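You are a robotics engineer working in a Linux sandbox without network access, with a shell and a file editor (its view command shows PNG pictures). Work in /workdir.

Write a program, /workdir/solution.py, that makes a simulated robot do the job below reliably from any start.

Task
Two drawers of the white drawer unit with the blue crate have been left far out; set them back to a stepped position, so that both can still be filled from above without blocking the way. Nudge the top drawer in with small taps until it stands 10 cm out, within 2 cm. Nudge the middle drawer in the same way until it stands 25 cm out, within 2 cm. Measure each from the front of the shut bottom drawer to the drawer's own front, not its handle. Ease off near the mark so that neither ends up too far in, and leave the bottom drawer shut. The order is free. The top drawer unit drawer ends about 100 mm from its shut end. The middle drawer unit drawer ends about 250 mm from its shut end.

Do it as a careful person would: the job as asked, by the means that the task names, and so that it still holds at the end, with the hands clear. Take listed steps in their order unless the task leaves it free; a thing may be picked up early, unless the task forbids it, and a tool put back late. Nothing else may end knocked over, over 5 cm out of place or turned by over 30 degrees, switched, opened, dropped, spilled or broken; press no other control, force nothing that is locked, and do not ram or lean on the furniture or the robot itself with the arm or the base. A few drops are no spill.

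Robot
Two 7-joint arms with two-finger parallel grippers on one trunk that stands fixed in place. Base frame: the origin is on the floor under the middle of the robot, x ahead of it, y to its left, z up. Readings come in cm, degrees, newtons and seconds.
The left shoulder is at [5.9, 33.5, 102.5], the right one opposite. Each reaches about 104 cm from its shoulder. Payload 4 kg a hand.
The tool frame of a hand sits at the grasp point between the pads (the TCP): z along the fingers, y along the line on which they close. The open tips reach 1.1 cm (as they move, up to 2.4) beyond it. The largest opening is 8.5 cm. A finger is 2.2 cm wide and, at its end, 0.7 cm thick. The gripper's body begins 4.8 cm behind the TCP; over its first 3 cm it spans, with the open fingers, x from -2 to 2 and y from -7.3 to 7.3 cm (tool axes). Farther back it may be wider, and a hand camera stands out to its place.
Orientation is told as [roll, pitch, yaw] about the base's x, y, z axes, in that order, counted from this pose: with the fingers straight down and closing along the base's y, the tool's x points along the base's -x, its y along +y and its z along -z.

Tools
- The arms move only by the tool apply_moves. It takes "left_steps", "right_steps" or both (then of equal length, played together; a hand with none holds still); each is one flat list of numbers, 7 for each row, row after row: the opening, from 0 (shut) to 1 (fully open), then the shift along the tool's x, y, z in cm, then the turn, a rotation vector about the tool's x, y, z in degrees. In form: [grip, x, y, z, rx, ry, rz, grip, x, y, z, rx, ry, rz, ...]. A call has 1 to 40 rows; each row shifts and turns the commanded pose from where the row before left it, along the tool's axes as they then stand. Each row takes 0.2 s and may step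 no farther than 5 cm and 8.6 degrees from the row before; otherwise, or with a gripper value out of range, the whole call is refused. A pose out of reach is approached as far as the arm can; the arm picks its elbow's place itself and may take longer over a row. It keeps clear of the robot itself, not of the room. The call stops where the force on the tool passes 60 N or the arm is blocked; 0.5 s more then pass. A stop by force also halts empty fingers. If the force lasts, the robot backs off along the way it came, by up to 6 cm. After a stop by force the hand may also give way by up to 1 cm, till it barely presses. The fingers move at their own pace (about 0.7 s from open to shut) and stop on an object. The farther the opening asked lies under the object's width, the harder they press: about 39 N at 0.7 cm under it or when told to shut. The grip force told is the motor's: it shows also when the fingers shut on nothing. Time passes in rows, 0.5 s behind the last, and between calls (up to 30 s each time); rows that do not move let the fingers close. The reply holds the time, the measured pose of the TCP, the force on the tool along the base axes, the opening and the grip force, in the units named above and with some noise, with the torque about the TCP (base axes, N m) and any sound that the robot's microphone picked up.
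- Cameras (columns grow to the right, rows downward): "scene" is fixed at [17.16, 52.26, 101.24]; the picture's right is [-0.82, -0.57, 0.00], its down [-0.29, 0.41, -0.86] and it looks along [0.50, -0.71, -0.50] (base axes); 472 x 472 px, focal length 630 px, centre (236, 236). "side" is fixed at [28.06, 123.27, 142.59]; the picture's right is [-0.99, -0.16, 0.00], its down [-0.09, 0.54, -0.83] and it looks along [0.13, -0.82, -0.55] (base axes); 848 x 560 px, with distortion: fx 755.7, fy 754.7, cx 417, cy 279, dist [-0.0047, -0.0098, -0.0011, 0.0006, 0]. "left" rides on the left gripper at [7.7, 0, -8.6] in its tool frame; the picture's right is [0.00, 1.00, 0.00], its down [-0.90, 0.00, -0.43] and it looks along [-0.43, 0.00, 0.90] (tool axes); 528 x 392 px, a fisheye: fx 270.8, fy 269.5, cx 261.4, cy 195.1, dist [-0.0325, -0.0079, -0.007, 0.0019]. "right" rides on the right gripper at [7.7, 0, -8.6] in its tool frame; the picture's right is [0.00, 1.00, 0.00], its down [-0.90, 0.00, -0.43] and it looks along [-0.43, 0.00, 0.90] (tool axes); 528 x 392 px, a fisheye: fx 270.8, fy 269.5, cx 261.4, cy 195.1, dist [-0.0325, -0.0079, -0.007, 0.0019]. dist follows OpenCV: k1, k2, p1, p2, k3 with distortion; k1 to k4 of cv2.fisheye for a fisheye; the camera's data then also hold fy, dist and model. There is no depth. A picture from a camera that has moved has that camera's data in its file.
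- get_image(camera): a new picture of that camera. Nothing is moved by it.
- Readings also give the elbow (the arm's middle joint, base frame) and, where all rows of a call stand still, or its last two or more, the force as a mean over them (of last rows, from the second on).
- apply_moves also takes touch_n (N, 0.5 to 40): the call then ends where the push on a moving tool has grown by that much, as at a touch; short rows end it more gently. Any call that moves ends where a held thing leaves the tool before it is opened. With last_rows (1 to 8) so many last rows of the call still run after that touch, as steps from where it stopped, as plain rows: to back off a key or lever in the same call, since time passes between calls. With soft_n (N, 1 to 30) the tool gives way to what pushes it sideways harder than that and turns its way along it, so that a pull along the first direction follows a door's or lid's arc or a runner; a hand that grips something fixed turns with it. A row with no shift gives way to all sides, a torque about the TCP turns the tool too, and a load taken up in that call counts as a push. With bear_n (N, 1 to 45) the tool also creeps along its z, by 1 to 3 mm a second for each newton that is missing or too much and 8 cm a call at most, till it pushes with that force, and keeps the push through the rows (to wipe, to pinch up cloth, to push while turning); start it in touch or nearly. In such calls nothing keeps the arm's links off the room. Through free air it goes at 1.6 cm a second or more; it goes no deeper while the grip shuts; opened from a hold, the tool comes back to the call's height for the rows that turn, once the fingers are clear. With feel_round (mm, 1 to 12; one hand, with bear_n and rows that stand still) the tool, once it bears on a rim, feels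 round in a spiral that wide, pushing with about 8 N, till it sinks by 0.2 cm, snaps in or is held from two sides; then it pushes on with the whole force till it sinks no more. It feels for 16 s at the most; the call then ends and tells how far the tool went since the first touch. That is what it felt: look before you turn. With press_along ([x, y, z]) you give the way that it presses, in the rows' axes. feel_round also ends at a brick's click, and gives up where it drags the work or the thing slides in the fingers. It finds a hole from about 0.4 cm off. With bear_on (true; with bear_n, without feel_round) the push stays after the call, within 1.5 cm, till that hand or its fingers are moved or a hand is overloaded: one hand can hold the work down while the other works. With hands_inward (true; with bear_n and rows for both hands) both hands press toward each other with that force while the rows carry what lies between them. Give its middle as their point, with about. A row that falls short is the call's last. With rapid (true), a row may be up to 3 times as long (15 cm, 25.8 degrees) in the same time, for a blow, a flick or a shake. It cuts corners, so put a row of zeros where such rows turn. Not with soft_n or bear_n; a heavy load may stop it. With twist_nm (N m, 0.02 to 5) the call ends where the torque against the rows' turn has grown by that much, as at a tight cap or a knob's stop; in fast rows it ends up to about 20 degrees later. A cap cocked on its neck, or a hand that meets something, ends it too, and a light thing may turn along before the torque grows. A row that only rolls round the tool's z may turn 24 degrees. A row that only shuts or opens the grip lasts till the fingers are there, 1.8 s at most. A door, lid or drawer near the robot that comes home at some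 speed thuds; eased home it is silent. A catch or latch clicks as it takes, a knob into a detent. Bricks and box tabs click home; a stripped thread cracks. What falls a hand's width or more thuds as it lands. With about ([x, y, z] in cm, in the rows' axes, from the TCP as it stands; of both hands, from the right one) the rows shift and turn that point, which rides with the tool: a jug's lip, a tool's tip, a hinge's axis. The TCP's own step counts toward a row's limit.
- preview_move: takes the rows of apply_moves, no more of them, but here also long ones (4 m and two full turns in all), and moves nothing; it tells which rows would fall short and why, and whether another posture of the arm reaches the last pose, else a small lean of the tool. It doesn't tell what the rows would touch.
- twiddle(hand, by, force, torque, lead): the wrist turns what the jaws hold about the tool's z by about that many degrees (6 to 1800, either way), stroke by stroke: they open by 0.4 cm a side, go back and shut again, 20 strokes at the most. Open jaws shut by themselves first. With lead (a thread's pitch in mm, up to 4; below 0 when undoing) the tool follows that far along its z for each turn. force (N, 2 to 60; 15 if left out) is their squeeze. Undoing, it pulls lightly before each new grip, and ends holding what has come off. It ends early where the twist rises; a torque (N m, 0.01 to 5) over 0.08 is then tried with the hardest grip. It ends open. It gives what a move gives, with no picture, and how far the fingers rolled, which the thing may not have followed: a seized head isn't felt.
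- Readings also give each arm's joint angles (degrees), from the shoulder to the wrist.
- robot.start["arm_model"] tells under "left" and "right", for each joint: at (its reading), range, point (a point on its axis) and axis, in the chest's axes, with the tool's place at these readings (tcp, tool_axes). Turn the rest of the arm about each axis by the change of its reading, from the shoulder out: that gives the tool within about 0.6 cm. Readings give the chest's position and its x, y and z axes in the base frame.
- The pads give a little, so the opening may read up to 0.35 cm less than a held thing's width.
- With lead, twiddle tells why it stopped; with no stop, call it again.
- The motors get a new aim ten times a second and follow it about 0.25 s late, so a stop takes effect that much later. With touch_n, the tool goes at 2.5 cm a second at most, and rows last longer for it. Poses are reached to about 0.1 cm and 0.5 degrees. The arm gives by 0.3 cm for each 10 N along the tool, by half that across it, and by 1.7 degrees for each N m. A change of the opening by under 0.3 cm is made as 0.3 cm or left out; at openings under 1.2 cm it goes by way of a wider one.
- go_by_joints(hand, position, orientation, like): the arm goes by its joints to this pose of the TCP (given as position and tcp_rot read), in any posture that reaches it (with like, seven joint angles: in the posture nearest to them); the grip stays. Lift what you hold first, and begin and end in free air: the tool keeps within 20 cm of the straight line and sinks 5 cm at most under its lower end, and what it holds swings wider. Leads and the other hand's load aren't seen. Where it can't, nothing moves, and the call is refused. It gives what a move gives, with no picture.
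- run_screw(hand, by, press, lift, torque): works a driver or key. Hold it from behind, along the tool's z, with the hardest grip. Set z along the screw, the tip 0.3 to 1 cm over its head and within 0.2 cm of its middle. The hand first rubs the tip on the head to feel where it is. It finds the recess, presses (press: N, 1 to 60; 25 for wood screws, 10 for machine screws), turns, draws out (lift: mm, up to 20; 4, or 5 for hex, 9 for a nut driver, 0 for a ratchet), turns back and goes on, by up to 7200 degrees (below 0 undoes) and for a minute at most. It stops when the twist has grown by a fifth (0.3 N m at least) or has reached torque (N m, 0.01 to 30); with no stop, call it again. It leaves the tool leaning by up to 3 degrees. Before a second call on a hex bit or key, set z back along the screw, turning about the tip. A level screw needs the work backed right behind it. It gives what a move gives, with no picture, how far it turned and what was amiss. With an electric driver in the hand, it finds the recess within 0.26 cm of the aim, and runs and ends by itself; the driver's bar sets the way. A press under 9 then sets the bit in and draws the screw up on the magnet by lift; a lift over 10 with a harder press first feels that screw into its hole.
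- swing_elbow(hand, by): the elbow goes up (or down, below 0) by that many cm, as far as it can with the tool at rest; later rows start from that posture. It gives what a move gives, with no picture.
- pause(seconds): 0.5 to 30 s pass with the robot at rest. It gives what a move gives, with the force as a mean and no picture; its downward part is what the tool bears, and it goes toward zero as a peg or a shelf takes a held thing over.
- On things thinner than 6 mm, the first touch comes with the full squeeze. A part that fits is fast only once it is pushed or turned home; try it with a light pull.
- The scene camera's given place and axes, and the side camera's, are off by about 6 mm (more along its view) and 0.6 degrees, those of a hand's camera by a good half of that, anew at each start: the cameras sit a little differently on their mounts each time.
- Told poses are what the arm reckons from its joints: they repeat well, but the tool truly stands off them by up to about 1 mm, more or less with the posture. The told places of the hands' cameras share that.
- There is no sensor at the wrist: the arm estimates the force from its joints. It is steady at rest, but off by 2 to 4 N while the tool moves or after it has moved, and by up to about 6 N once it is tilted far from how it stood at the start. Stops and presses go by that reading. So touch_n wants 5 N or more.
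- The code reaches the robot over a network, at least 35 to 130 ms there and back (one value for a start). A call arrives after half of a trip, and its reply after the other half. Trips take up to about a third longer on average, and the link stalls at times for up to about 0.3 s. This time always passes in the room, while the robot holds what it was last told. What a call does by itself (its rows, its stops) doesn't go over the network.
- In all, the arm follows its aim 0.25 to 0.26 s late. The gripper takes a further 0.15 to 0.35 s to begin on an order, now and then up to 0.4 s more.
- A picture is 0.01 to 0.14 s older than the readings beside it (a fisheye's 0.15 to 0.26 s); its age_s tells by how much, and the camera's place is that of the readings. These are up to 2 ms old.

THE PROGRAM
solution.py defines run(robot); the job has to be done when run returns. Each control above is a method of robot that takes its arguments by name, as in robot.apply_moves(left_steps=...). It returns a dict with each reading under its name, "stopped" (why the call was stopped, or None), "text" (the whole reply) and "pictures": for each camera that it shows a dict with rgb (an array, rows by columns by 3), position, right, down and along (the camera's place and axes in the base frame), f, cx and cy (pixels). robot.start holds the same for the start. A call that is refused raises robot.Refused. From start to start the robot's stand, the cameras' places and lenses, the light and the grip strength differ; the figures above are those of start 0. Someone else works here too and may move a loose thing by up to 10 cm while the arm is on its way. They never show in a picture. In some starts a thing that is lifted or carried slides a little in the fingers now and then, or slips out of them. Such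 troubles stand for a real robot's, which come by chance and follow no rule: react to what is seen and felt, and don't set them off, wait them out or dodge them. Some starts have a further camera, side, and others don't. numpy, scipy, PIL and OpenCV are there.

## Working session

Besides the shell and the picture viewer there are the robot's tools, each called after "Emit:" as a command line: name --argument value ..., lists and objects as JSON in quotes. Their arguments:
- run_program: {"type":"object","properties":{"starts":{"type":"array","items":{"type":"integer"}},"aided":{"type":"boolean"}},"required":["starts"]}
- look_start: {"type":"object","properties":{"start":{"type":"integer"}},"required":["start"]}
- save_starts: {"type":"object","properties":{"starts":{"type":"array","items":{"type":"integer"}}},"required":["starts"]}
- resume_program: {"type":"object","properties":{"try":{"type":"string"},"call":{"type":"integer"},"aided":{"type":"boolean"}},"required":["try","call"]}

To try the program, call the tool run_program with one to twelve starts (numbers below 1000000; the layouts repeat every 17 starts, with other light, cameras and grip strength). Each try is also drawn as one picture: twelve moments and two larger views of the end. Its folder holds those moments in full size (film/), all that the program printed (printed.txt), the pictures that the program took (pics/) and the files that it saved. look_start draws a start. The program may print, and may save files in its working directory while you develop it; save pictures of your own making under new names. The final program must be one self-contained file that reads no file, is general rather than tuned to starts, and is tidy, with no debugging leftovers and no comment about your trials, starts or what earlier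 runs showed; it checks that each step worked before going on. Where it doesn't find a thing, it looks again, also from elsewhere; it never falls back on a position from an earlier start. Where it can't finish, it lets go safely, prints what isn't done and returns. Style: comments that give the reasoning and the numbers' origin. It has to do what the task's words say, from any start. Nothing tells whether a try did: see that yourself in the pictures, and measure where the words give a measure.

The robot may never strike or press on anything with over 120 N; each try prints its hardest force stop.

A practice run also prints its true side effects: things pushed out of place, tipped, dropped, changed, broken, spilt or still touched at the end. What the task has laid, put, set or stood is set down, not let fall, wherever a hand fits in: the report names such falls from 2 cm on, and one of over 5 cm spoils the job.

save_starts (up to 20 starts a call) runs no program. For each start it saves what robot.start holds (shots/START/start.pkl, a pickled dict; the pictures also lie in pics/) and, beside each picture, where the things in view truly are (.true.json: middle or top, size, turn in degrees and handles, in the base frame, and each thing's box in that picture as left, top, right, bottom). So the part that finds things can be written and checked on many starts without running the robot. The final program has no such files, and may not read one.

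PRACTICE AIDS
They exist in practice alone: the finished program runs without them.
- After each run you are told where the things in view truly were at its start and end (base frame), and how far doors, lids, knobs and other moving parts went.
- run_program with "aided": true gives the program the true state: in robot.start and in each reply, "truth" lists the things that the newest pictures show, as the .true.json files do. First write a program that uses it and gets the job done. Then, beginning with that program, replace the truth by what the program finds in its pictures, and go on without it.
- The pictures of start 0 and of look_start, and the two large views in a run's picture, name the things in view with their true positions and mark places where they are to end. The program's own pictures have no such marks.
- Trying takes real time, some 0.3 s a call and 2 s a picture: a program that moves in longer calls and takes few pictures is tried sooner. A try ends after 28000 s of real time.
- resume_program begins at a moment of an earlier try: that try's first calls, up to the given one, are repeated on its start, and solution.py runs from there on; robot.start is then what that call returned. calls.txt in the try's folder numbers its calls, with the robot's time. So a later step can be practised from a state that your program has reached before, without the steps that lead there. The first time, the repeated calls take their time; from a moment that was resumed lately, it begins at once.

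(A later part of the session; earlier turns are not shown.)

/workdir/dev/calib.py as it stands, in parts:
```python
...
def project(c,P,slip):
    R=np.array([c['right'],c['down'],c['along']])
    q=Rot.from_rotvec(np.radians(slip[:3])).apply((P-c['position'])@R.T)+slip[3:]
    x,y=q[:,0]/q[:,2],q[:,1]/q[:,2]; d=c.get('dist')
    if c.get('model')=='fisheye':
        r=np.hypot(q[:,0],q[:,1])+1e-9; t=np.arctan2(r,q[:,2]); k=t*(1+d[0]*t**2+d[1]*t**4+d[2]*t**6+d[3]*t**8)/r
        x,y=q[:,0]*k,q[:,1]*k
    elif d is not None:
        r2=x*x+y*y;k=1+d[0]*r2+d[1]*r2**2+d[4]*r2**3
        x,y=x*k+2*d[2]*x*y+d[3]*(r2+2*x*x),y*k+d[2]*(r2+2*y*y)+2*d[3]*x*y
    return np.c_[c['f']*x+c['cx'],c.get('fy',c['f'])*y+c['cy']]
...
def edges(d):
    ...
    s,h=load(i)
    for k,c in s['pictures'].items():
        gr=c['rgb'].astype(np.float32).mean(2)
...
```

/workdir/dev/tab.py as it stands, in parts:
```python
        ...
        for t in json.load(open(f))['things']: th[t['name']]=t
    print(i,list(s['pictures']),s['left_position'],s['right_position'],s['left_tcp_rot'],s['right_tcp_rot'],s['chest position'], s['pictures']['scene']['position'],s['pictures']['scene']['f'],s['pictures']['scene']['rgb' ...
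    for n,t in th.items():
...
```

View /workdir/dev/c1.png

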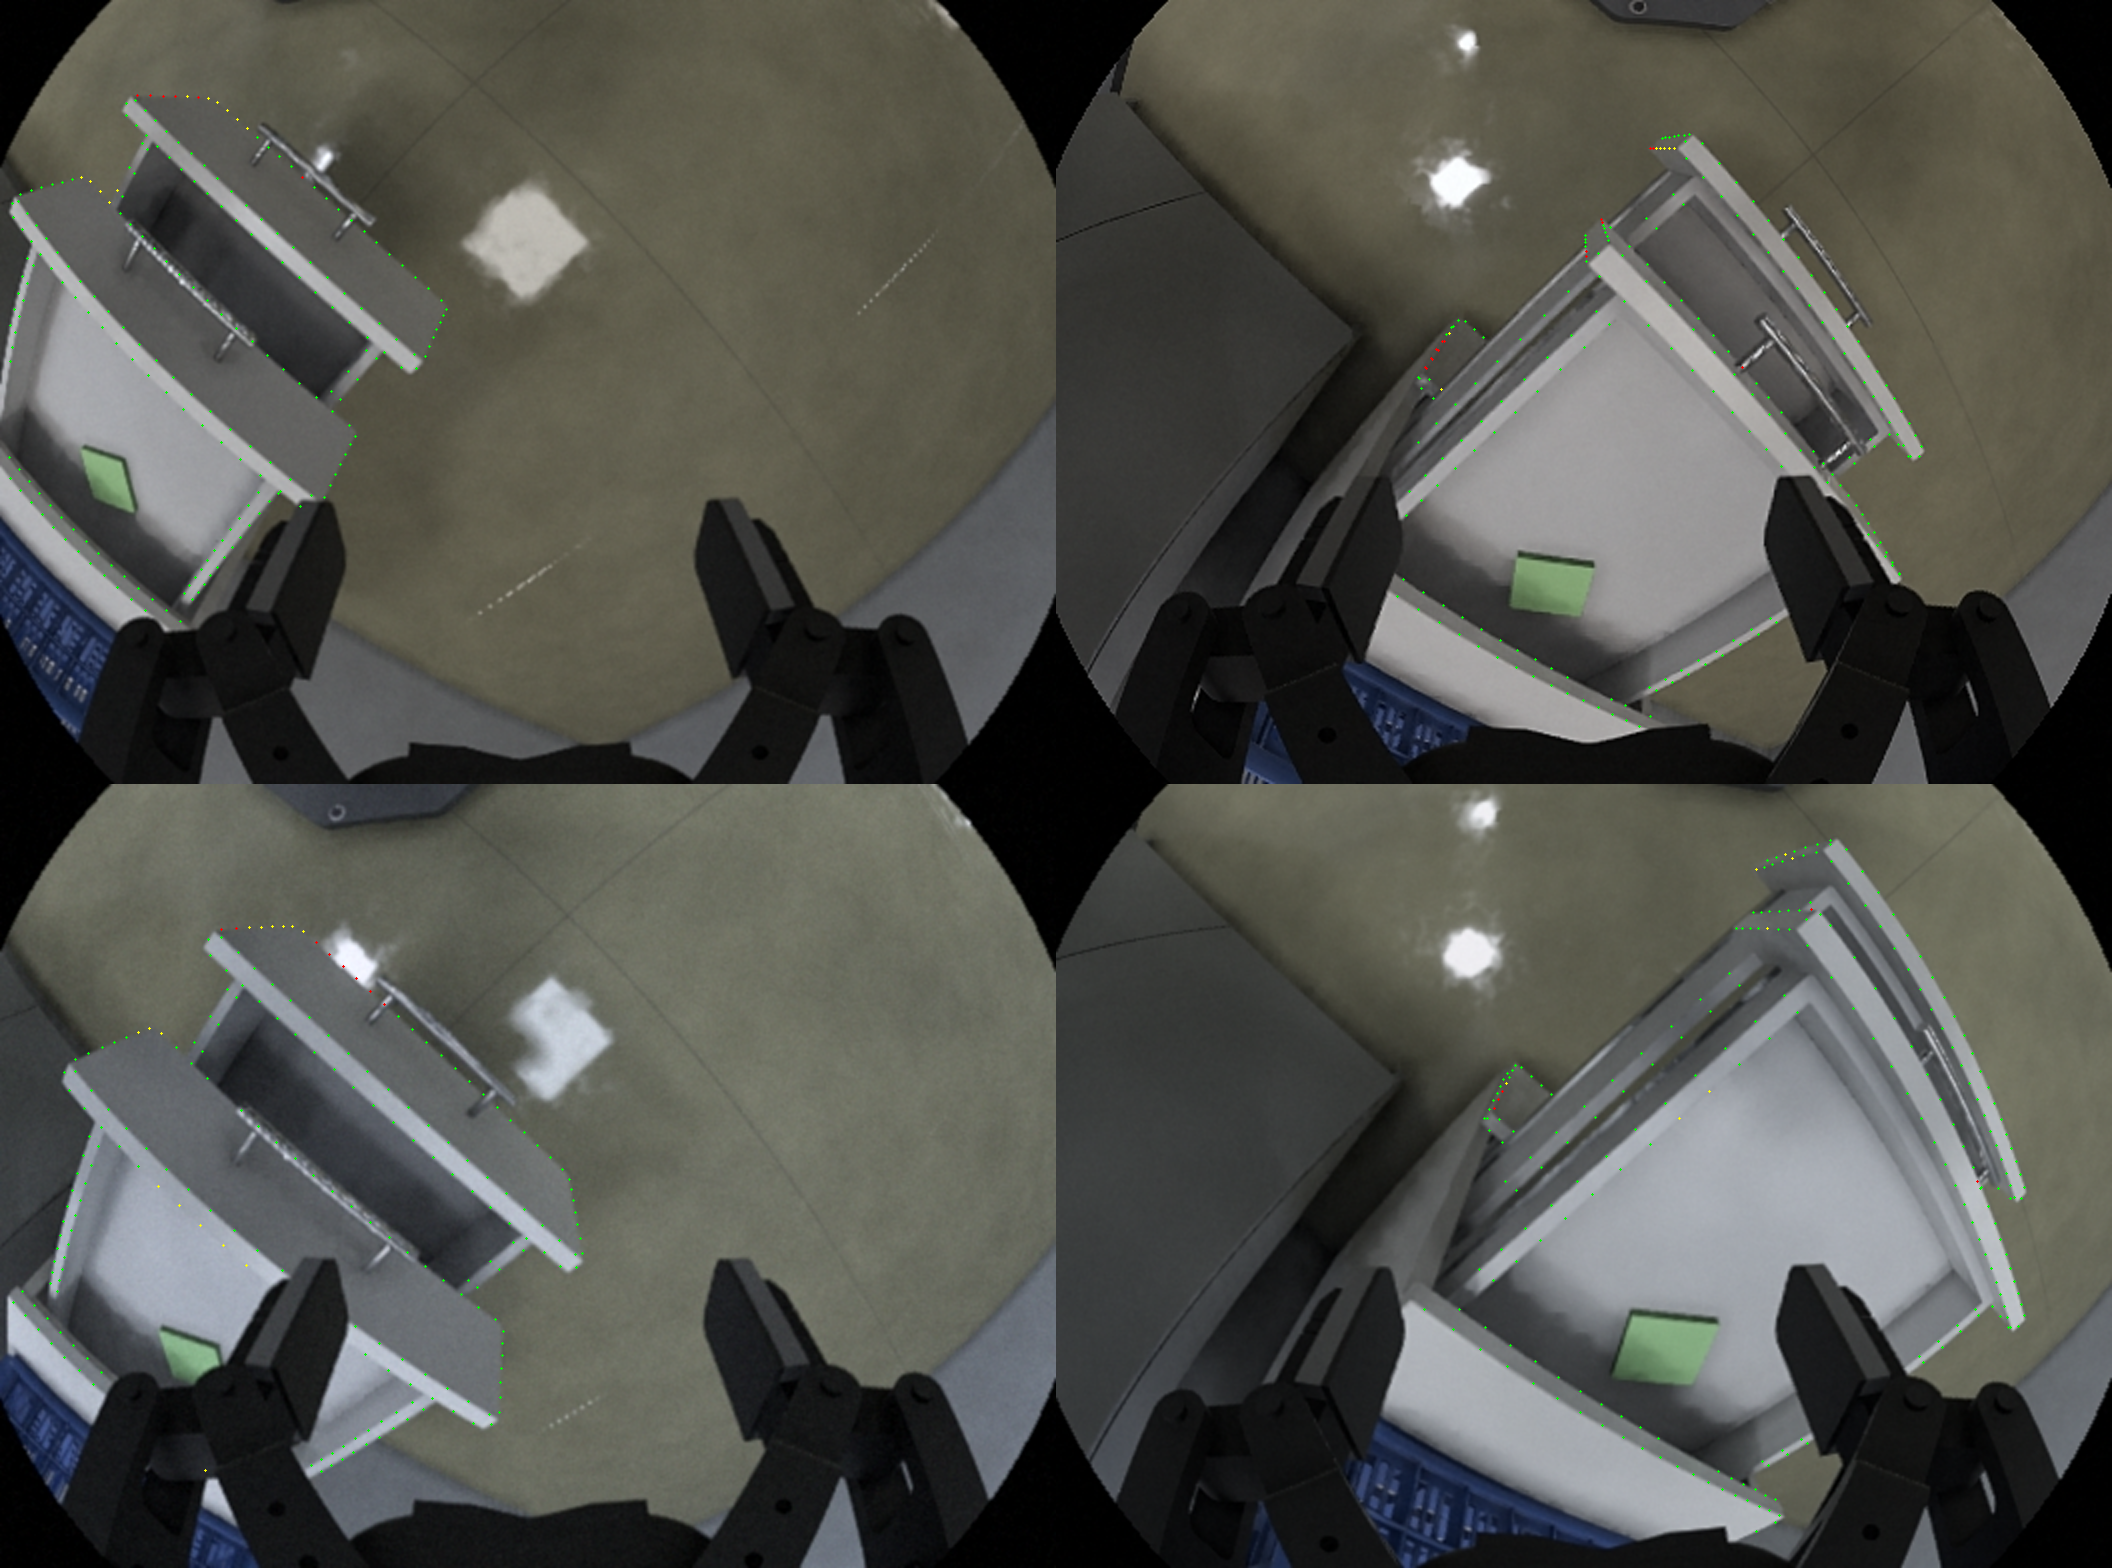

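```bash
cd /workdir; cat > solution.py <<'E'
"""Tap the top and middle drawers of the white drawer unit in to a stepped position.

The unit is found by fitting a model of its boards to the edges in the pictures.
Both hand cameras then look at it from either side, where the shut bottom front
shows, and the two open fronts are measured from that front.  One hand taps with
its shut fingertips; the other hand's camera measures the drawer after every tap,
and the taps get shorter and slower near the mark.

Lengths are in cm.  The unit's frame has its origin on the floor under the middle
of the top board's front edge: u points the way the drawers open, v across, z up.
"""
import cv2
import numpy as np
from scipy.ndimage import map_coordinates, maximum_filter1d
from scipy.spatial.transform import Rotation

# ---------------------------------------------------------------------- the job
# Top first: at 25 cm the middle front must not lie under the top drawer, or the
# hand could not come down to it.
MARKS = {"top": 10.0, "middle": 25.0}
TOLERANCE = 2.0
AT_MARK = 0.3           # half of the shortest tap: one more would do no better
GOOD_ENOUGH = 1.0       # tapped again if the last check finds it farther out
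SHUT_WITHIN = 1.0       # a shut front is flush with the top board

# --------------------------------------------------------------------- the unit
# Sizes of this piece of furniture, triangulated from pictures to about 1 mm.
# Where it stands and how far its drawers are out is measured on the spot.
DRAWERS = ("top", "middle", "bottom")
FRONT_Z = {"top": (46.0, 57.5), "middle": (28.1, 45.6), "bottom": (4.2, 27.6)}
TRAY_Z = {"top": (48.0, 54.85), "middle": (30.0, 42.5)}
BOARD_Z = (58.0, 59.95)
UNIT_HALF, FRONT_HALF = 21.0, 20.85     # half widths
TRAY_HALF = (16.55, 17.8)               # inner and outer face of a tray's wall
UNIT_DEPTH, FRONT_THICK, FULL_TRAVEL = 57.0, 1.8, 45.5

# ------------------------------------------------------------------- the vision
# Mounting error of a camera for each axis, in degrees (turn) and cm (shift): the
# stated 0.6 degrees and 6 mm, and a good half of that on a hand.
MOUNT_ERROR = {"scene": 0.4, "side": 0.4, "left": 0.22, "right": 0.22}
# Edges, in log brightness per pixel: grain stays under the first figure, and
# beyond the second a stronger edge is no better evidence.
FAINT_EDGE, CLEAR_EDGE = 0.02, 0.10
MIN_POINTS, MIN_SHARE = 10, 0.5         # matched edge points that make a part "seen"

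# ------------------------------------------------------------------ the tapping
UP = np.array([0.0, 0.0, 1.0])
FINGERS_DOWN = np.diag([-1.0, 1.0, -1.0])       # tool axes at roll = pitch = yaw = 0
SHOULDERS = {"left": (5.9, 33.5, 102.5), "right": (5.9, -33.5, 102.5)}
OPEN, SHUT = 1.0, 0.0
# The fingers lean 45 degrees, so that the hand clears both front and handle.  Shut,
# they reach 2.4 beyond the TCP and are 2.2 wide; the upper corner touches first.
TIP_AHEAD = (2.4 + 1.1) * np.sqrt(0.5)
TIP_BELOW = (2.4 - 1.1) * np.sqrt(0.5)
TAP_BELOW_EDGE = 2.0    # midway between the top front's upper edge and its handle
LONGEST_TAP, SHORTEST_TAP = 1.5, 0.5
GIVE = 0.45             # lost in each tap: the arm yields to the runners' 7 N and turns early
DEEPEST_TAP = 2.0       # at 0.3 cm for each 10 N, even a jammed drawer gets under 70 N
BACK_OFF = 2.0          # air between fingertips and front after each tap
TRAVEL_Z = BOARD_Z[1] + 9.0                     # the hand passes well over open drawers


class Trouble(Exception):
    """A step did not work and the job cannot go on."""


def unit_vectors(vectors):
    return vectors / (np.linalg.norm(vectors, axis=-1, keepdims=True) + 1e-12)


# ===================================================================== pictures
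class View:
    """One picture with its camera's model."""

    def __init__(self, name, picture):
        self.name, self.picture = name, picture
        self.eye = np.asarray(picture["position"], float)
        self.axes = np.array([picture["right"], picture["down"], picture["along"]], float)
        self.rgb = np.asarray(picture["rgb"], np.float32)
        grey = self.rgb.mean(axis=2)
        # In log brightness an edge is equally strong in any light.
        self.light = cv2.GaussianBlur(np.log(grey + 10.0), (0, 0), 0.6)
        self.slope = [cv2.Sobel(self.light, -1, dx, 1 - dx) / 8 for dx in (1, 0)]
        # Black grippers and the fisheye's rim make strong edges that are not the unit's.
        black = cv2.blur(grey, (5, 5)) < 0.25 * np.percentile(grey, 90)
        self.usable = cv2.erode((~black).astype(np.uint8), np.ones((7, 7), np.uint8),
                                borderValue=0)

    def project(self, points, mount=np.zeros(6)):
        """Pixels of base-frame points; mount corrects the camera's turn and place."""
        turn = Rotation.from_rotvec(mount[:3], degrees=True).as_matrix()
        x, y, z = np.moveaxis((points - self.eye) @ (turn @ self.axes).T + mount[3:], -1, 0)
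        pic = self.picture
        if pic.get("model") == "fisheye":
            radius = np.hypot(x, y) + 1e-9
            angle = np.minimum(np.arctan2(radius, z), 1.4)      # beyond this is the rim
            scale = angle * np.polyval([*pic["dist"][::-1], 1.0], angle ** 2) / radius
            x, y = x * scale, y * scale
        else:
            k1, k2, p1, p2, k3 = pic.get("dist", np.zeros(5))
            x, y = x / np.maximum(z, 1e-3), y / np.maximum(z, 1e-3)
            r2 = np.minimum(x * x + y * y, 1.0)                 # the polynomial folds outside
            scale = np.polyval([k3, k2, k1, 1.0], r2)
            x, y = (x * scale + 2 * p1 * x * y + p2 * (r2 + 2 * x * x),
                    y * scale + 2 * p2 * x * y + p1 * (r2 + 2 * y * y))
        return np.stack([pic["f"] * x + pic["cx"], pic.get("fy", pic["f"]) * y + pic["cy"]], -1)

    @staticmethod
    def sample(image, pixels, order=1):
        return map_coordinates(image, [pixels[..., 1], pixels[..., 0]], order=order)

    def shows(self, pixels):
        return self.sample(self.usable, pixels, order=0) > 0

    def rise(self, pixels, normals):
        """How fast the picture brightens along the normals at these pixels."""
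        return sum(self.sample(self.slope[k], pixels) * normals[..., k] for k in (0, 1))


# ================================================================ the unit model
def model_edges():
    """Points on the unit's telling edges, with all drawers shut.

    Light comes from above, so upward faces are brighter than their surroundings and
    a front is brighter than the shade under it.  Knowing the bright side keeps the
    two edges of a thin board apart.  Returns the points, the edges' directions,
    the directions toward the bright side, and the name of each point's part.
    """
    rows = []

    def add(part, start, end, bright, count):
        start, end = np.array(start, float), np.array(end, float)
        for share in (np.arange(count) + 0.5) / count:
            rows.append((start + share * (end - start), unit_vectors(end - start), bright, part))

    def add_board(part, half, depth, low, high, count):
        add(part, (0, -half, high), (0, half, high), (-1, 0, 0), count)
        add(part, (0, -half, low), (0, half, low), (0, 0, 1), count)
        for side in (-1, 1):
            add(part, (-depth, side * half, high), (0, side * half, high), (0, -side, 0), 3)

    add_board("board", UNIT_HALF, 8.0, *BOARD_Z, 24)    # farther back stands the crate
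    for drawer in DRAWERS:
        count = 48 if drawer == "bottom" else 24        # only its ends ever show
        low, high = FRONT_Z[drawer]
        add_board(drawer, FRONT_HALF, FRONT_THICK, low, high, count)
        add(drawer, (-FRONT_THICK, -FRONT_HALF, high), (-FRONT_THICK, FRONT_HALF, high),
            (1, 0, 0), count)
    for drawer, (_, rim) in TRAY_Z.items():
        for side in (-1, 1):
            for half, inward in zip(TRAY_HALF, (1, -1)):
                add(drawer + " tray", (-FULL_TRAVEL, side * half, rim), (-3, side * half, rim),
                    (0, side * inward, 0), 16)
    return [np.array(column) for column in zip(*rows)]


EDGE_POINT, EDGE_ALONG, EDGE_BRIGHT, EDGE_PART = model_edges()
EDGE_RIDES = np.array([[part.startswith(d) for d in DRAWERS] for part in EDGE_PART], float)


class Unit:
    """Where the unit stands, how far its drawers are out, and how the cameras sit."""

    def __init__(self, x, y, yaw, outs):
        self.state = np.array([x, y, yaw, *outs], float)    # yaw of u, in degrees
        self.mounts = {name: np.zeros(6) for name in MOUNT_ERROR}

    def out(self, drawer):
        """The u of a drawer's front."""
        return self.state[3 + DRAWERS.index(drawer)]

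    def set_out(self, drawer, out):
        self.state[3 + DRAWERS.index(drawer)] = out

    def stands_out(self, drawer):
        """The task's measure: from the bottom drawer's front to this drawer's front."""
        return self.out(drawer) - self.out("bottom")

    def axes(self):
        """Rows u, v, z in the base frame."""
        return Rotation.from_euler("z", self.state[2], degrees=True).as_matrix().T

    def to_base(self, points):
        return np.asarray(points, float) @ self.axes() + [*self.state[:2], 0.0]

    def from_base(self, points):
        return (np.asarray(points, float) - [*self.state[:2], 0.0]) @ self.axes().T

    def edge_points(self):
        return EDGE_POINT + np.outer(EDGE_RIDES @ self.state[3:], (1, 0, 0))

    def hides(self, points, eye):
        """Which points (unit frame) lie behind the unit's own boards, seen from eye."""
        boxes = [(-UNIT_DEPTH, 0, UNIT_HALF, *BOARD_Z),
                 (-UNIT_DEPTH, -FRONT_THICK, UNIT_HALF, 0, BOARD_Z[0])]
        boxes += [(self.out(d) - FRONT_THICK, self.out(d), FRONT_HALF, *FRONT_Z[d]) for d in DRAWERS]
        boxes += [(-UNIT_DEPTH, self.out(d) - FRONT_THICK, TRAY_HALF[1], *z) for d, z in TRAY_Z.items()]
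        back, front, half, low, high = np.array(boxes).T
        # The boxes are shrunk by a hair, so that none hides its own edges.
        corners = np.array([np.c_[back, -half, low] + 0.03, np.c_[front, half, high] - 0.03])
        crossings = (corners[:, :, None] - points) / (eye - points + 1e-9)
        enter, leave = crossings.min(axis=0).max(axis=-1), crossings.max(axis=0).min(axis=-1)
        return ((enter < leave) & (leave > 0) & (enter < 1)).any(axis=0)

    def edges_in(self, view, chosen=slice(None)):
        """Pixels of the model's edge points, normals toward the bright side, visibility."""
        points, mount = self.edge_points()[chosen], self.mounts[view.name]
        steps = np.array([0 * points, EDGE_ALONG[chosen], EDGE_BRIGHT[chosen]])
        pixels, ahead, bright = view.project(self.to_base(points + 0.1 * steps), mount)
        normals = unit_vectors(ahead - pixels)[:, ::-1] * (-1, 1)
        normals *= np.sign(np.sum((bright - pixels) * normals, axis=1))[:, None]
        return pixels, normals, view.shows(pixels) & ~self.hides(points, self.from_base(view.eye))

    def match(self, view, reach):
        """Look up to reach cm across each model edge for an edge of the picture.

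        Returns which points should show, which were found, and for these their
        pixels, their normals and the search radius in pixels.
        """
        pixels, normals, visible = self.edges_in(view)
        distance = np.linalg.norm(self.to_base(self.edge_points()) - view.eye, axis=1)
        radius = np.maximum(reach * view.picture["f"] / distance, 1.5)
        across = np.linspace(-1, 1, 41)
        line = pixels[:, None] + (radius[:, None] * across)[..., None] * normals[:, None]
        along = normals[:, None, ::-1] * (1, -1)        # three lines side by side, against grain
        rise = np.mean([view.rise(line + k * along, normals[:, None]) for k in (-1.5, 0, 1.5)], axis=0)
        peak = (rise > FAINT_EDGE) & (rise == maximum_filter1d(rise, 3, axis=1))
        peak[:, [0, -1]] = False
        merit = peak * np.minimum(rise, CLEAR_EDGE) * np.exp(-across ** 2)      # near ones first
        found = visible & peak.any(axis=1)
        best = line[np.arange(len(line)), merit.argmax(axis=1)]
        return visible, found, best[found], normals[found], radius[found]

    def fit(self, views, free, reaches):
        """Move the free entries of the state, and the mounts, onto the pictures' edges.

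        A Gauss-Newton step follows each search, with narrowing reach.  Edges that
        belong to other things lose their weight (Cauchy), and each mount is held
        to its stated error.
        """
        names = sorted({view.name for view in views})
        size = len(free) + 6 * len(names)
        for reach in reaches:
            # Slight damping keeps a part that no picture shows where it is.
            normal, gradient = 0.1 * np.eye(size), np.zeros(size)
            columns = {name: len(free) + 6 * k + np.arange(6) for k, name in enumerate(names)}
            for name, column in columns.items():
                normal[column, column] += MOUNT_ERROR[name] ** -2
                gradient[column] += self.mounts[name] * MOUNT_ERROR[name] ** -2
            for view in views:
                _, found, pixels, normals, radius = self.match(view, reach)
                mount = self.mounts[view.name]

                def misses():
                    points = self.to_base(self.edge_points()[found])
                    return np.sum((view.project(points, mount) - pixels) * normals, axis=1)

                miss, jacobian = misses(), np.zeros((found.sum(), size))
                unknowns = [(self.state, k) for k in free] + [(mount, k) for k in range(6)]
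                for column, (values, k) in zip([*range(len(free)), *columns[view.name]], unknowns):
                    values[k] += 0.01
                    jacobian[:, column] = (misses() - miss) / 0.01
                    values[k] -= 0.01
                weight = 1 / ((radius / 2) ** 2 + miss ** 2)
                normal += jacobian.T @ (weight[:, None] * jacobian)
                gradient += jacobian.T @ (weight * miss)
            step = -np.linalg.solve(normal, gradient)
            self.state[list(free)] += step[:len(free)]
            for name, column in columns.items():
                self.mounts[name] += step[column]

    def scan(self, views, drawer):
        """Put a front where its edges show best along its whole travel."""
        chosen = EDGE_PART == drawer
        outs, scores = np.arange(0.0, FULL_TRAVEL + 1, 0.2), []
        for out in outs:
            self.set_out(drawer, out)
            score = 0.0
            for view in views:
                pixels, normals, visible = self.edges_in(view, chosen)
                score += np.clip(view.rise(pixels, normals)[visible], -CLEAR_EDGE, CLEAR_EDGE).sum()
            scores.append(score)
        self.set_out(drawer, outs[np.argmax(scores)])

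    def evidence(self, views):
        """For each part: its edge points that the pictures confirm, and those that should show."""
        matches = [self.match(view, 0.0)[:2] for view in views]
        visible, found = np.sum(matches, axis=0)
        return {part: (found[EDGE_PART == part].sum(), visible[EDGE_PART == part].sum())
                for part in np.unique(EDGE_PART)}

    def is_seen(self, views, parts):
        evidence = self.evidence(views)
        return all(evidence[p][0] >= max(MIN_POINTS, MIN_SHARE * evidence[p][1]) for p in parts)

    def carries_blue(self, views):
        """Whether some picture shows blue in the space over the top board."""
        space = np.mgrid[-45:-4:4, -18:19:4, BOARD_Z[1] + 2:BOARD_Z[1] + 15:4].reshape(3, -1).T
        blue_points = 0
        for view in views:
            pixels = view.project(self.to_base(space))
            red, green, blue = (view.sample(view.rgb[..., k], pixels) for k in range(3))
            blue_points += np.sum((blue > 1.7 * red + 5) & (blue > 1.2 * green))
        return blue_points >= 0.05 * len(space)


POSE_AND_OUTS = range(6)        # all of Unit.state


def guess_units(views, count=6):
    """Likely places of the unit, anywhere within the arms' reach and facing the robot.

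    The pictures are laid flat at the heights of the top board and of the two upper
    fronts, where those edges fall together whichever camera took them.  A unit is
    a step in brightness as wide as the board, with two bright strips before it.
    """
    cell, middle, span = 0.6, np.array([70.0, 0.0]), 110.0
    ticks = np.arange(-span, span, cell)
    floor = middle + np.stack(np.meshgrid(ticks, ticks, indexing="ij"), -1)
    slopes = []
    for height in (BOARD_Z[1], FRONT_Z["top"][1], FRONT_Z["middle"][1]):
        total = np.zeros(floor.shape, np.float32)
        for view in views:
            pixels = view.project(np.dstack([floor, np.full(floor.shape[:2], height)]))
            slope = np.dstack(np.gradient(view.sample(view.light, pixels)))
            strength = np.linalg.norm(slope, axis=2, keepdims=True)
            total += view.shows(pixels)[..., None] * slope / (strength + CLEAR_EDGE)
        slopes.append(total)

    # An edge counts over the unit's width, and against the place if it runs on beyond.
    offsets = np.arange(-45, 46) * cell
    width = np.where(np.abs(offsets) <= UNIT_HALF, 1.0, -1.0).astype(np.float32)[None]
    thick, travel = round(FRONT_THICK / cell), round(FULL_TRAVEL / cell) + 2
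    guesses = []
    for yaw in range(80, 281, 2):
        axes = Rotation.from_euler("z", yaw, degrees=True).as_matrix()[:2, :2].T
        places = (floor - middle) @ axes + middle       # rows run along u, columns along v
        cells = ((places - floor[0, 0]) / cell).astype(np.float32)
        board, *fronts = (cv2.filter2D(cv2.remap(slope @ -axes[0].astype(np.float32), cells[..., 1],
                                                 cells[..., 0], cv2.INTER_LINEAR), -1, width)
                          for slope in slopes)
        strips = [front - np.roll(front, thick, axis=0) for front in fronts]
        score = 2 * board + sum(maximum_filter1d(strip, travel, axis=0, origin=-(travel // 2))
                                for strip in strips)
        row, column = np.unravel_index(score.argmax(), score.shape)
        outs = [cell * strip[row:row + travel, column].argmax() for strip in strips]
        guesses.append((score[row, column], (*places[row, column], yaw, (*outs, 0.0))))
    return [Unit(*guess) for _, guess in sorted(guesses, reverse=True)[:count]]


def find_unit(views):
    """The best confirmed fit of the unit with the blue crate, or None."""
    units = []
    for unit in guess_units(views):
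        unit.fit(views, POSE_AND_OUTS[:5], (3, 3, 2, 1.5, 1))
        for drawer in MARKS:
            unit.scan(views, drawer)
        unit.fit(views, POSE_AND_OUTS[:5], (1.5, 1, 0.6, 0.4))
        if unit.is_seen(views, ("board", *MARKS)) and unit.carries_blue(views):
            units.append(unit)
    return max(units, default=None,
               key=lambda unit: sum(found for found, _ in unit.evidence(views).values()))


# ====================================================================== the arms
def pointing(direction):
    """Tool axes with the fingers along direction, the jaws level and the camera below."""
    z = unit_vectors(np.asarray(direction, float))
    y = unit_vectors(np.cross(UP, z))
    return np.column_stack([np.cross(y, z), y, z])


class Arms:
    """Straight moves of either hand, each checked against the readings."""

    def __init__(self, robot):
        self.robot, self.readings = robot, robot.start
        self.grips = {"left": OPEN, "right": OPEN}

    def pose(self, hand):
        turn = Rotation.from_euler("xyz", self.readings[hand + "_tcp_rot"], degrees=True)
        return np.array(self.readings[hand + "_position"], float), turn.as_matrix() @ FINGERS_DOWN

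    def move(self, hand, *legs):
        """Go through legs of (position, tool axes, cm for each row of 0.2 s)."""
        position, axes = self.pose(hand)
        rows = []
        for goal, goal_axes, pace in legs:
            turn = Rotation.from_matrix(axes.T @ goal_axes).as_rotvec(degrees=True)
            count = int(max(np.linalg.norm(goal - position) / pace, np.linalg.norm(turn) / 6)) + 1
            for _ in range(count):
                rows.append([self.grips[hand], *(axes.T @ (goal - position) / count), *(turn / count)])
                axes = axes @ Rotation.from_rotvec(turn / count, degrees=True).as_matrix()
            position = goal
        for first in range(0, len(rows), 40):           # a call takes 40 rows at the most
            steps = np.ravel(rows[first:first + 40]).tolist()
            self.readings = self.robot.apply_moves(**{hand + "_steps": steps})
            if self.readings["stopped"]:
                raise Trouble(f"the {hand} hand was stopped ({self.readings['stopped']})")
        short = np.linalg.norm(self.pose(hand)[0] - position)
        if short > 1.0:
            raise Trouble(f"the {hand} hand ended {short:.1f} cm from its goal")


# ======================================================================= the job
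class Job:
    def __init__(self, robot):
        self.robot, self.arms = robot, Arms(robot)
        self.cameras = list(robot.start["pictures"])
        self.unit = self.tapper = self.watcher = None
        self.watcher_side = 1.0     # the sign of v on the watching hand's side

    def look(self, cameras):
        return [View(name, self.robot.get_image(camera=name)["pictures"][name]) for name in cameras]

    def look_at_rest(self):
        """All cameras, once the hands have settled: a picture is up to 0.26 s old."""
        self.robot.pause(seconds=0.5)
        return self.look(self.cameras)

    def find(self):
        """Find the unit; failing that, raise the hands and turn their cameras about."""
        views = [View(name, picture) for name, picture in self.robot.start["pictures"].items()]
        self.unit = find_unit(views)
        for heading in np.radians([0, -45, 45]):
            if self.unit is not None:
                break
            for hand, (_, _, shoulder_z) in SHOULDERS.items():
                position, axes = self.arms.pose(hand)
                position[2] = shoulder_z - 5.0          # over the furniture, and a wider view
                outlook = pointing((0.3 * np.cos(heading), 0.3 * np.sin(heading), -1.0))
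                self.arms.move(hand, (position, axes, 3.0), (position, outlook, 3.0))
            views += self.look_at_rest()
            self.unit = find_unit(views)
        if self.unit is None:
            raise Trouble("the drawer unit with the blue crate was not found")
        # The arm whose shoulder is more nearly before the drawers pushes them straight.
        aside = {hand: self.unit.from_base(shoulder)[1] for hand, shoulder in SHOULDERS.items()}
        self.tapper, self.watcher = sorted(aside, key=lambda hand: abs(aside[hand]))
        self.watcher_side = np.sign(aside[self.watcher] - aside[self.tapper])
        self.arms.grips[self.tapper] = SHUT

    def take_post(self, hand, place, target):
        """Bring a hand to a place, pointing at a target (both in the unit's frame)."""
        place, target = self.unit.to_base(place), self.unit.to_base(target)
        self.arms.move(hand, (place, pointing(target - place), 3.0))

    def survey(self):
        """Measure all three fronts, with a hand camera on either side of the drawers.

        Only from beside the open trays does the bottom front show.  The hands keep
        20 cm or more before the unit, clear of whatever stands next to it.  What a
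        hand points at lies above its fingers in its picture.
        """
        side = self.watcher_side
        for higher, wider in ((0, 0), (6, 4), (12, -3)):
            self.take_post(self.watcher, (24, side * (28 + wider), TRAVEL_Z + 15 + higher),
                           (18, side * 10, 40))
            self.take_post(self.tapper, (40, -side * (30 + wider), TRAVEL_Z + higher),
                           (12, -side * 14, 35))
            views = self.look_at_rest()
            for drawer in MARKS:
                self.unit.scan(views, drawer)
            self.unit.fit(views, POSE_AND_OUTS, (1.5, 1, 1, 0.6, 0.4, 0.4))
            if self.unit.is_seen(views, ("board", *DRAWERS)):
                return
        raise Trouble("the three drawer fronts could not be made out")

    def measure(self, drawer):
        """Measure one drawer against the rest of the unit, with more cameras if need be."""
        for cameras in ([self.watcher], self.cameras):
            views = self.look(cameras)
            self.unit.scan(views, drawer)
            self.unit.fit(views, [3 + DRAWERS.index(drawer)], (1, 0.6, 0.4, 0.4))
            if self.unit.is_seen(views, ("board", drawer)):
                return
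        raise Trouble(f"the {drawer} drawer's front was lost from view")

    def fingertips_at(self, u, z, pace):
        """A leg that brings the fingertips before the middle of the unit, facing it."""
        axes = pointing(-self.unit.axes()[0] - UP)
        return self.unit.to_base((u + TIP_AHEAD, 0.0, z + TIP_BELOW)), axes, pace

    def nudge(self, drawer):
        """Tap a drawer in to its mark, measuring after each tap."""
        unit, height = self.unit, FRONT_Z[drawer][1] - TAP_BELOW_EDGE
        self.arms.move(self.tapper, self.fingertips_at(unit.out(drawer) + 6, TRAVEL_Z, 3.0))
        self.measure(drawer)
        self.arms.move(self.tapper, self.fingertips_at(unit.out(drawer) + 6, TRAVEL_Z, 3.0),
                       self.fingertips_at(unit.out(drawer) + BACK_OFF + 1, height, 2.0))
        taps = idle = 0
        while (to_go := unit.stands_out(drawer) - MARKS[drawer]) > AT_MARK:
            if idle == 4 or taps == 3 * FULL_TRAVEL // LONGEST_TAP:
                raise Trouble(f"the {drawer} drawer does not follow the taps")
            # A third of the way left, so the mark is neared in ever shorter taps.  At
            # 5 cm/s and less the drawer does not coast and nothing in it topples.
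            length = np.clip(to_go / 3, SHORTEST_TAP, LONGEST_TAP)
            depth = min(length + GIVE + 0.3 * idle, DEEPEST_TAP)
            before = unit.out(drawer)
            self.arms.move(self.tapper, self.fingertips_at(before - depth, height, length / LONGEST_TAP),
                           self.fingertips_at(before - length + BACK_OFF, height, 1.5))
            self.measure(drawer)
            taps += 1
            idle = idle + 1 if before - unit.out(drawer) < 0.15 else 0
            print("DBG", drawer, taps, round(length, 2), round(unit.out(drawer), 2), self.arms.readings.get("truth") and [t.get("now") for t in self.arms.readings["truth"]])
        print(f"{drawer} drawer: {taps} taps, now {unit.stands_out(drawer):.1f} cm out")
        self.withdraw()

    def withdraw(self):
        """Take the tapping hand straight back from the front, then up over the drawers."""
        position, axes = self.arms.pose(self.tapper)
        if position[2] < TRAVEL_Z - 1:
            back = position + 4.0 * self.unit.axes()[0]
            self.arms.move(self.tapper, (back, axes, 2.0), (np.array([*back[:2], TRAVEL_Z]), axes, 3.0))

    def faults(self):
        """What the last measures show as not done."""
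        faults = [f"the {drawer} drawer stands {self.unit.stands_out(drawer):.1f} cm out, not {mark:.0f}"
                  for drawer, mark in MARKS.items()
                  if abs(self.unit.stands_out(drawer) - mark) > TOLERANCE]
        if self.unit.out("bottom") > SHUT_WITHIN:
            faults.append("the bottom drawer is not shut")
        return faults

    def do(self):
        self.find()
        self.survey()
        print("DBG", self.unit.state.round(2))
        for _ in range(3):
            too_far_out = [drawer for drawer, mark in MARKS.items()
                           if self.unit.stands_out(drawer) > mark + GOOD_ENOUGH]
            if not too_far_out:
                break
            for drawer in too_far_out:
                self.nudge(drawer)
            self.survey()       # the check, which also leaves both hands clear
            print("DBG", self.unit.state.round(2))


def run(robot):
    job = Job(robot)
    try:
        job.do()
    except (Trouble, robot.Refused) as trouble:
        print(f"Stopped: {trouble}.")
        if job.unit is None:
            print("Not done: neither drawer was moved.")
            return
        try:
            job.withdraw()
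        except (Trouble, robot.Refused) as further:
            print(f"The hand could not be taken back fully: {further}.")
        print("Not done: " + ("; ".join(job.faults()) or "the last check") + ".")
        return
    if job.faults():
        print("Not done: " + "; ".join(job.faults()) + ".")
    else:
        print("Done: " + ", ".join(f"{drawer} drawer {job.unit.stands_out(drawer):.1f} cm out"
                                   for drawer in MARKS) + ", bottom drawer shut.")
E
cat > dev/test_find.py <<'E'
import sys,pickle,json,glob,time,numpy as np
sys.path.insert(0,'.')
import solution as S
from scipy.spatial.transform import Rotation as Rot
def load(i):
    s=pickle.load(open(f'shots/{i}/start.pkl','rb'))
    th={}
    for f in glob.glob(f'shots/{i}/pics/*.true.json'):
        for t in json.load(open(f))['things']: th[t['name']]=t
    h=np.array(th['top drawer unit drawer']['handles'][0]); h[2]=0
    return s,h-33.8*np.array([-1,1,0])/2**.5
if __name__=='__main__':
  cams=sys.argv[1].split(','); move=int(sys.argv[2])
  for i in map(int,sys.argv[3:]):
    s,o=load(i); yaw=135
    rng=np.random.default_rng(i)
    a=rng.uniform(-20,110)*move; R=Rot.from_euler('z',a,degrees=True).as_matrix(); o2=o+move*np.array([rng.uniform(-25,25),rng.uniform(-30,70),0])
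    views=[]
    for n,p in s['pictures'].items():
        if n in cams:
            p=dict(p); p['position']=R@(p['position']-o)+o2
            for k in('right','down','along'):p[k]=R@p[k]
            views.append(S.View(n,p))
    tr=np.array([o2[0],o2[1],yaw+a,30,40,0])
    t=time.time(); g=S.guess_units(views); t1=time.time()-t
    u=S.find_unit(views); t2=time.time()-t-t1
    print(i,'guess',(g[0].state-tr).round(1),'fit',None if u is None else ((u.state-tr).round(2),{str(k):f'{a}/{b}' for k,(a,b) in u.evidence(views).items()}),round(t1,1),round(t2,1),flush=True)
E
python3 dev/test_find.py scene,side,left,right 0 $(seq 0 12)
```

```text
0 guess [-2.1  1.4 -1.  -2.4 -2.8  0. ] fit (array([ 0.04, -0.05, -0.03,  0.07,  0.02,  0.  ]), {'board': '149/159', 'bottom': '46/48', 'middle': '258/271', 'middle tray': '76/80', 'top': '251/267', 'top tray': '133/139'}) 1.1 4.9
1 guess [-0.7  1.7  1.  -1.2 -1.6  0. ] fit (array([-0.44, -0.27, -0.17,  0.02,  0.01,  0.  ]), {'board': '134/148', 'bottom': '46/50', 'middle': '237/277', 'middle tray': '88/96', 'top': '250/260', 'top tray': '127/135'}) 1.1 5.2
2 guess [-20.7  20.5  -1.  -30.  -29.2   0. ] fit (array([-0.17, -0.59, -0.22,  0.09,  0.09,  0.  ]), {'board': '132/146', 'bottom': '32/40', 'middle': '261/285', 'middle tray': '68/84', 'top': '224/251', 'top tray': '113/153'}) 1.0 5.0
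3 guess [-0.9  1.3  1.  -1.2 -1.   0. ] fit (array([-0.12, -0.08,  0.18, -0.03, -0.06,  0.  ]), {'board': '155/159', 'bottom': '62/65', 'middle': '272/283', 'middle tray': '82/91', 'top': '229/246', 'top tray': '109/120'}) 1.1 5.0
4 guess [ 0.4 -0.5 -1.   0.6  0.2  0. ] fit (array([ 0.24,  0.08, -0.01, -0.02, -0.05,  0.  ]), {'board': '138/143', 'bottom': '47/48', 'middle': '252/279', 'middle tray': '101/103', 'top': '258/264', 'top tray': '109/117'}) 1.0 5.2
5 guess [-0.3 -0.7 -1.   0.6  0.2  0. ] fit (array([-0.28, -0.17, -0.17,  0.09,  0.08,  0.  ]), {'board': '155/157', 'bottom': '43/44', 'middle': '251/272', 'middle tray': '75/82', 'top': '201/258', 'top tray': '123/141'}) 1.1 5.4
6 guess [-22.9  23.4   1.   -9.6 -32.8   0. ] fit (array([-0.03,  0.2 ,  0.14, -0.03, -0.09,  0.  ]), {'board': '85/95', 'bottom': '19/19', 'middle': '243/272', 'middle tray': '68/68', 'top': '240/253', 'top tray': '108/108'}) 1.1 5.4
7 guess [-0.6 -0.8  1.   0.   0.2  0. ] fit (array([-0.16, -0.16, -0.08, -0.11, -0.15,  0.  ]), {'board': '126/128', 'bottom': '59/62', 'middle': '247/275', 'middle tray': '96/96', 'top': '240/244', 'top tray': '112/119'}) 1.2 5.3
8 guess [-1.9  1.9  1.  -3.  -2.8  0. ] fit (array([-0.01, -0.22,  0.13,  0.01, -0.01,  0.  ]), {'board': '129/133', 'bottom': '46/47', 'middle': '242/272', 'middle tray': '76/82', 'top': '236/257', 'top tray': '117/121'}) 1.3 5.4
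9 guess [-0.   0.5  1.  -0.6 -0.4  0. ] fit (array([-0.12, -0.05, -0.1 ,  0.03,  0.  ,  0.  ]), {'board': '141/142', 'bottom': '29/30', 'middle': '220/244', 'middle tray': '89/89', 'top': '236/254', 'top tray': '131/140'}) 1.0 5.3
10 guess [0.2 0.  1.  0.  0.2 0. ] fit (array([-0.17, -0.37, -0.17,  0.03,  0.01,  0.  ]), {'board': '139/152', 'bottom': '45/45', 'middle': '250/278', 'middle tray': '96/98', 'top': '221/239', 'top tray': '113/143'}) 1.1 5.4
11 guess [-1.1  1.  -1.  -1.8 -1.6  0. ] fit (array([ 0.11, -0.16,  0.13,  0.13,  0.1 ,  0.  ]), {'board': '122/149', 'bottom': '20/20', 'middle': '244/269', 'middle tray': '50/58', 'top': '206/244', 'top tray': '99/117'}) 1.1 5.1
12 guess [-0.5  0.9  1.  -0.6 -1.   0. ] fit (array([-0.05,  0.12, -0.09,  0.05,  0.02,  0.  ]), {'board': '136/173', 'bottom': '49/50', 'middle': '254/280', 'middle tray': '62/69', 'top': '227/255', 'top tray': '100/129'}) 1.0 5.0
```

```bash
cd /workdir; python3 - <<'E'
s=open('solution.py').read()
s=s.replace('''    The pictures are laid flat at the heights of the top board and of the two upper
    fronts, where those edges fall together whichever camera took them.  A unit is
    a step in brightness as wide as the board, with two bright strips before it.
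''','''    The pictures are laid flat at the heights of the top board and of the two upper
    fronts, where those edges fall together whichever camera took them.  A unit is
    the board's two steps from bright to dark, with two bright strips before them.
''')
s=s.replace('for height in (BOARD_Z[1], FRONT_Z["top"][1], FRONT_Z["middle"][1]):','for height in (*BOARD_Z, FRONT_Z["top"][1], FRONT_Z["middle"][1]):')
old=s[s.index("        board, *fronts = (cv2"):s.index("        row, column = np.unravel")]
new='''        lower, upper, *fronts = (
            cv2.filter2D(cv2.remap(slope @ -axes[0].astype(np.float32), cells[..., 1], cells[..., 0],
                                   cv2.INTER_LINEAR), -1, width) for slope in slopes)
        # Unlike a front, the board does not turn dark again just behind its edge.
        behind = np.minimum.reduce([np.roll(upper, k, axis=0) for k in range(2, 2 * thick)])
        board = lower + upper + np.minimum(behind, 0)
        strips = [front - np.roll(front, thick, axis=0) for front in fronts]
        parts = [board] + [maximum_filter1d(strip, travel, axis=0, origin=-(travel // 2))
                           for strip in strips]
        score = np.prod(np.maximum(parts, 0), axis=0)   # all three have to be there
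'''
s=s.replace(old,new)
open('solution.py','w').write(s)
E
(python3 dev/test_find.py scene,side,left,right 0 $(seq 0 24) > dev/a.txt &  python3 dev/test_find.py scene,left,right 1 $(seq 12 36) > dev/b.txt; wait); cut -c1-105 dev/a.txt; echo; cut -c1-105 dev/b.txt
```

```text
0 guess [ 0.8 -0.3  1.   0.6  0.8  0. ] fit (array([ 0.04, -0.05, -0.03,  0.07,  0.02,  0.  ]), {'board':
1 guess [-0.7  1.7  1.  -1.2 -1.6  0. ] fit (array([-0.44, -0.27, -0.17,  0.02,  0.01,  0.  ]), {'board':
2 guess [ 0.5 -1.5 -1.   0.6  1.4  0. ] fit (array([-0.15, -0.53, -0.23,  0.09,  0.09,  0.  ]), {'board':
3 guess [-0.  -0.3  1.   0.6  0.8  0. ] fit (array([-0.12, -0.07,  0.18, -0.03, -0.06,  0.  ]), {'board':
4 guess [-0.  -0.1 -1.   0.  -0.4  0. ] fit (array([ 0.24,  0.08, -0.01, -0.02, -0.05,  0.  ]), {'board':
5 guess [-0.3 -0.7 -1.   0.6  0.2  0. ] fit (array([-0.28, -0.17, -0.17,  0.09,  0.08,  0.  ]), {'board':
6 guess [-0.   0.5  1.  -0.6 -0.4  0. ] fit (array([-0.04,  0.2 ,  0.14, -0.03, -0.09,  0.  ]), {'board':
7 guess [-0.6 -0.8  1.   0.   0.2  0. ] fit (array([-0.16, -0.16, -0.08, -0.11, -0.15,  0.  ]), {'board':
8 guess [-0.3 -0.7 -1.   0.   0.2  0. ] fit (array([-0.  , -0.22,  0.13,  0.01, -0.01,  0.  ]), {'board':
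9 guess [-0.   0.5  1.  -0.6 -0.4  0. ] fit (array([-0.12, -0.05, -0.1 ,  0.03,  0.  ,  0.  ]), {'board':
10 guess [0.2 0.  1.  0.  0.2 0. ] fit (array([-0.17, -0.37, -0.17,  0.03,  0.01,  0.  ]), {'board': '139
11 guess [-21.1  20.9  -1.  -30.  -29.8   0. ] fit (array([ 0.11, -0.16,  0.13,  0.13,  0.1 ,  0.  ]), {'
12 guess [-0.4 -0.4 -1.   0.   0.2  0. ] fit (array([-0.05,  0.12, -0.09,  0.05,  0.02,  0.  ]), {'board'
13 guess [0.2 0.  1.  0.  0.2 0. ] fit (array([-0.01, -0.2 , -0.06,  0.05,  0.05,  0.  ]), {'board': '160
14 guess [ 0.3  0.6  1.   0.  -0.4  0. ] fit (array([ 0.19,  0.01,  0.01,  0.01, -0.  ,  0.  ]), {'board'
15 guess [-0.5  0.3 -1.   0.   0.2  0. ] fit (array([-0.32,  0.08, -0.16, -0.03, -0.07,  0.  ]), {'board'
16 guess [-0.7  0.6 -1.   0.  -0.4  0. ] fit (array([-0.35, -0.06, -0.07, -0.01, -0.06,  0.  ]), {'board'
17 guess [-1.3  1.8  1.  -2.4 -2.2  0. ] fit (array([-0.03,  0.41,  0.03, -0.08, -0.09,  0.  ]), {'board'
18 guess [ -2.3  -0.    1.   -1.8 -21.4   0. ] fit (array([ 0.14, -0.  ,  0.01,  0.01, -0.01,  0.  ]), {'
19 guess [-1.2 -0.6 -1.  -0.6 -0.4  0. ] fit (array([-0.3 , -0.2 , -0.08, -0.  , -0.05,  0.  ]), {'board'
20 guess [-1.7  0.9 -1.  -1.2 -1.6  0. ] fit (array([-0.24, -0.32, -0.18, -0.03, -0.07,  0.  ]), {'board'
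21 guess [-0.2  1.3  1.  -1.2 -1.   0. ] fit (array([0.27, 0.04, 0.13, 0.06, 0.03, 0.  ]), {'board': '121
22 guess [-0.7 -0.2 -1.  -0.6 -0.4  0. ] fit (array([-0.09, -0.01,  0.12, -0.07, -0.11,  0.  ]), {'board'
23 guess [-1.3 -0.3 -1.  -0.6 -0.4  0. ] fit (array([-0.22, -0.06, -0.13,  0.01, -0.01,  0.  ]), {'board'
24 guess [-0.9 -1.8 -1.   0.6  0.8  0. ] fit (array([-0.29,  0.12, -0.1 , -0.1 , -0.15,  0.  ]), {'board'

12 guess [0.1 0.6 0.4 0.  0.2 0. ] fit (array([-0.09,  0.08, -0.1 ,  0.05,  0.01,  0.  ]), {'board': '117
13 guess [-0.2 -0.   0.6 -0.6 -0.4  0. ] fit (array([ 0.18,  0.04, -0.09,  0.06,  0.05,  0.  ]), {'board'
14 guess [-0.6  0.2  1.   0.  -0.4  0. ] fit (array([ 0.01,  0.18,  0.05,  0.02, -0.  ,  0.  ]), {'board'
15 guess [-1.6  0.2  0.9 -0.6 -1.   0. ] fit (array([-0.18, -0.26, -0.18, -0.  , -0.03,  0.  ]), {'board'
16 guess [-0.7 -0.1 -0.7  0.  -0.4  0. ] fit (array([-0.16, -0.32, -0.03, -0.  , -0.06,  0.  ]), {'board'
17 guess [-20.6 -21.4  -0.9 -30.  -29.8   0. ] fit (array([ 2.9 , -4.03,  0.04, -0.42, -0.49,  0.  ]), {'
18 guess [-1.8  0.1 -0.9 -2.4 -2.2  0. ] fit (array([ 0.11,  0.1 ,  0.03,  0.01, -0.01,  0.  ]), {'board'
19 guess [-0.5 -0.4  0.4 -0.6 -0.4  0. ] fit (array([-0.11, -0.33, -0.06,  0.04,  0.  ,  0.  ]), {'board'
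20 guess [-1.4  1.7  0.6 -1.2 -1.6  0. ] fit (array([-0.18, -0.41, -0.27, -0.04, -0.08,  0.  ]), {'board'
21 guess [ 0.5  0.  -0.5  0.   0.2  0. ] fit (array([0.05, 0.23, 0.06, 0.02, 0.  , 0.  ]), {'board': '77/
22 guess [-0.6 -0.  -0.6 -0.6 -0.4  0. ] fit (array([-0.09, -0.05,  0.25, -0.09, -0.14,  0.  ]), {'board'
23 guess [-0.4 -0.1  0.8 -0.6 -0.4  0. ] fit (array([ 0.03, -0.19, -0.11,  0.05,  0.04,  0.  ]), {'board'
24 guess [ 0.5 -1.4  0.1  1.2  0.8  0. ] fit (array([-0.27,  0.05, -0.08, -0.05, -0.08,  0.  ]), {'board'
25 guess [-0.1  0.   0.1  0.  -0.4  0. ] fit (array([ 0.09, -0.37, -0.08,  0.13,  0.08,  0.  ]), {'board'
26 guess [-1.4 -0.7 -0.9 -1.2 -1.   0. ] fit (array([-0.08, -0.12, -0.12,  0.04,  0.02,  0.  ]), {'board'
27 guess [-0.6 -0.6  0.3 -0.6 -1.   0. ] fit (array([-0.13, -0.61, -0.02, -0.23, -0.33,  0.  ]), {'board'
28 guess [-1.  -0.8  0.3 -1.2 -1.6  0. ] fit (array([ 0.67, -0.24, -0.16,  0.02, -0.03,  0.  ]), {'board'
29 guess [-0.1 -1.3 -1.5  0.6  0.8  0. ] fit (array([-0.09, -0.37, -0.34,  0.1 ,  0.1 ,  0.  ]), {'board'
30 guess [-24.2  17.5   0.3 -12.6 -29.8   0. ] fit None 1.2 4.1
31 guess [ 0.8  0.8 -0.4  0.6  1.4  0. ] fit (array([-0.07, -0.55,  0.16, -0.06, -0.04,  0.  ]), {'board'
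32 guess [-0.1  0.   0.2  0.  -0.4  0. ] fit (array([-0.11, -0.1 , -0.16,  0.07,  0.08,  0.  ]), {'board'
33 guess [-30.1   3.4   1.3 -30.  -30.4   0. ] fit (array([-0.15,  0.1 ,  0.31, -0.16, -0.19,  0.  ]), {'
34 guess [-12.4  27.8   0.5 -30.  -30.4   0. ] fit (array([-4.93, -1.94, -0.01, -0.02,  0.01,  0.  ]), {'
35 guess [-0.2 -0.6 -0.9  0.   0.2  0. ] fit (array([-0.41, -0.49, -0.26,  0.08,  0.05,  0.  ]), {'board'
36 guess [-0.5 -0.9 -0.5  0.   0.2  0. ] fit (array([-0.18, -0.17,  0.14,  0.02, -0.  ,  0.  ]), {'board'
```

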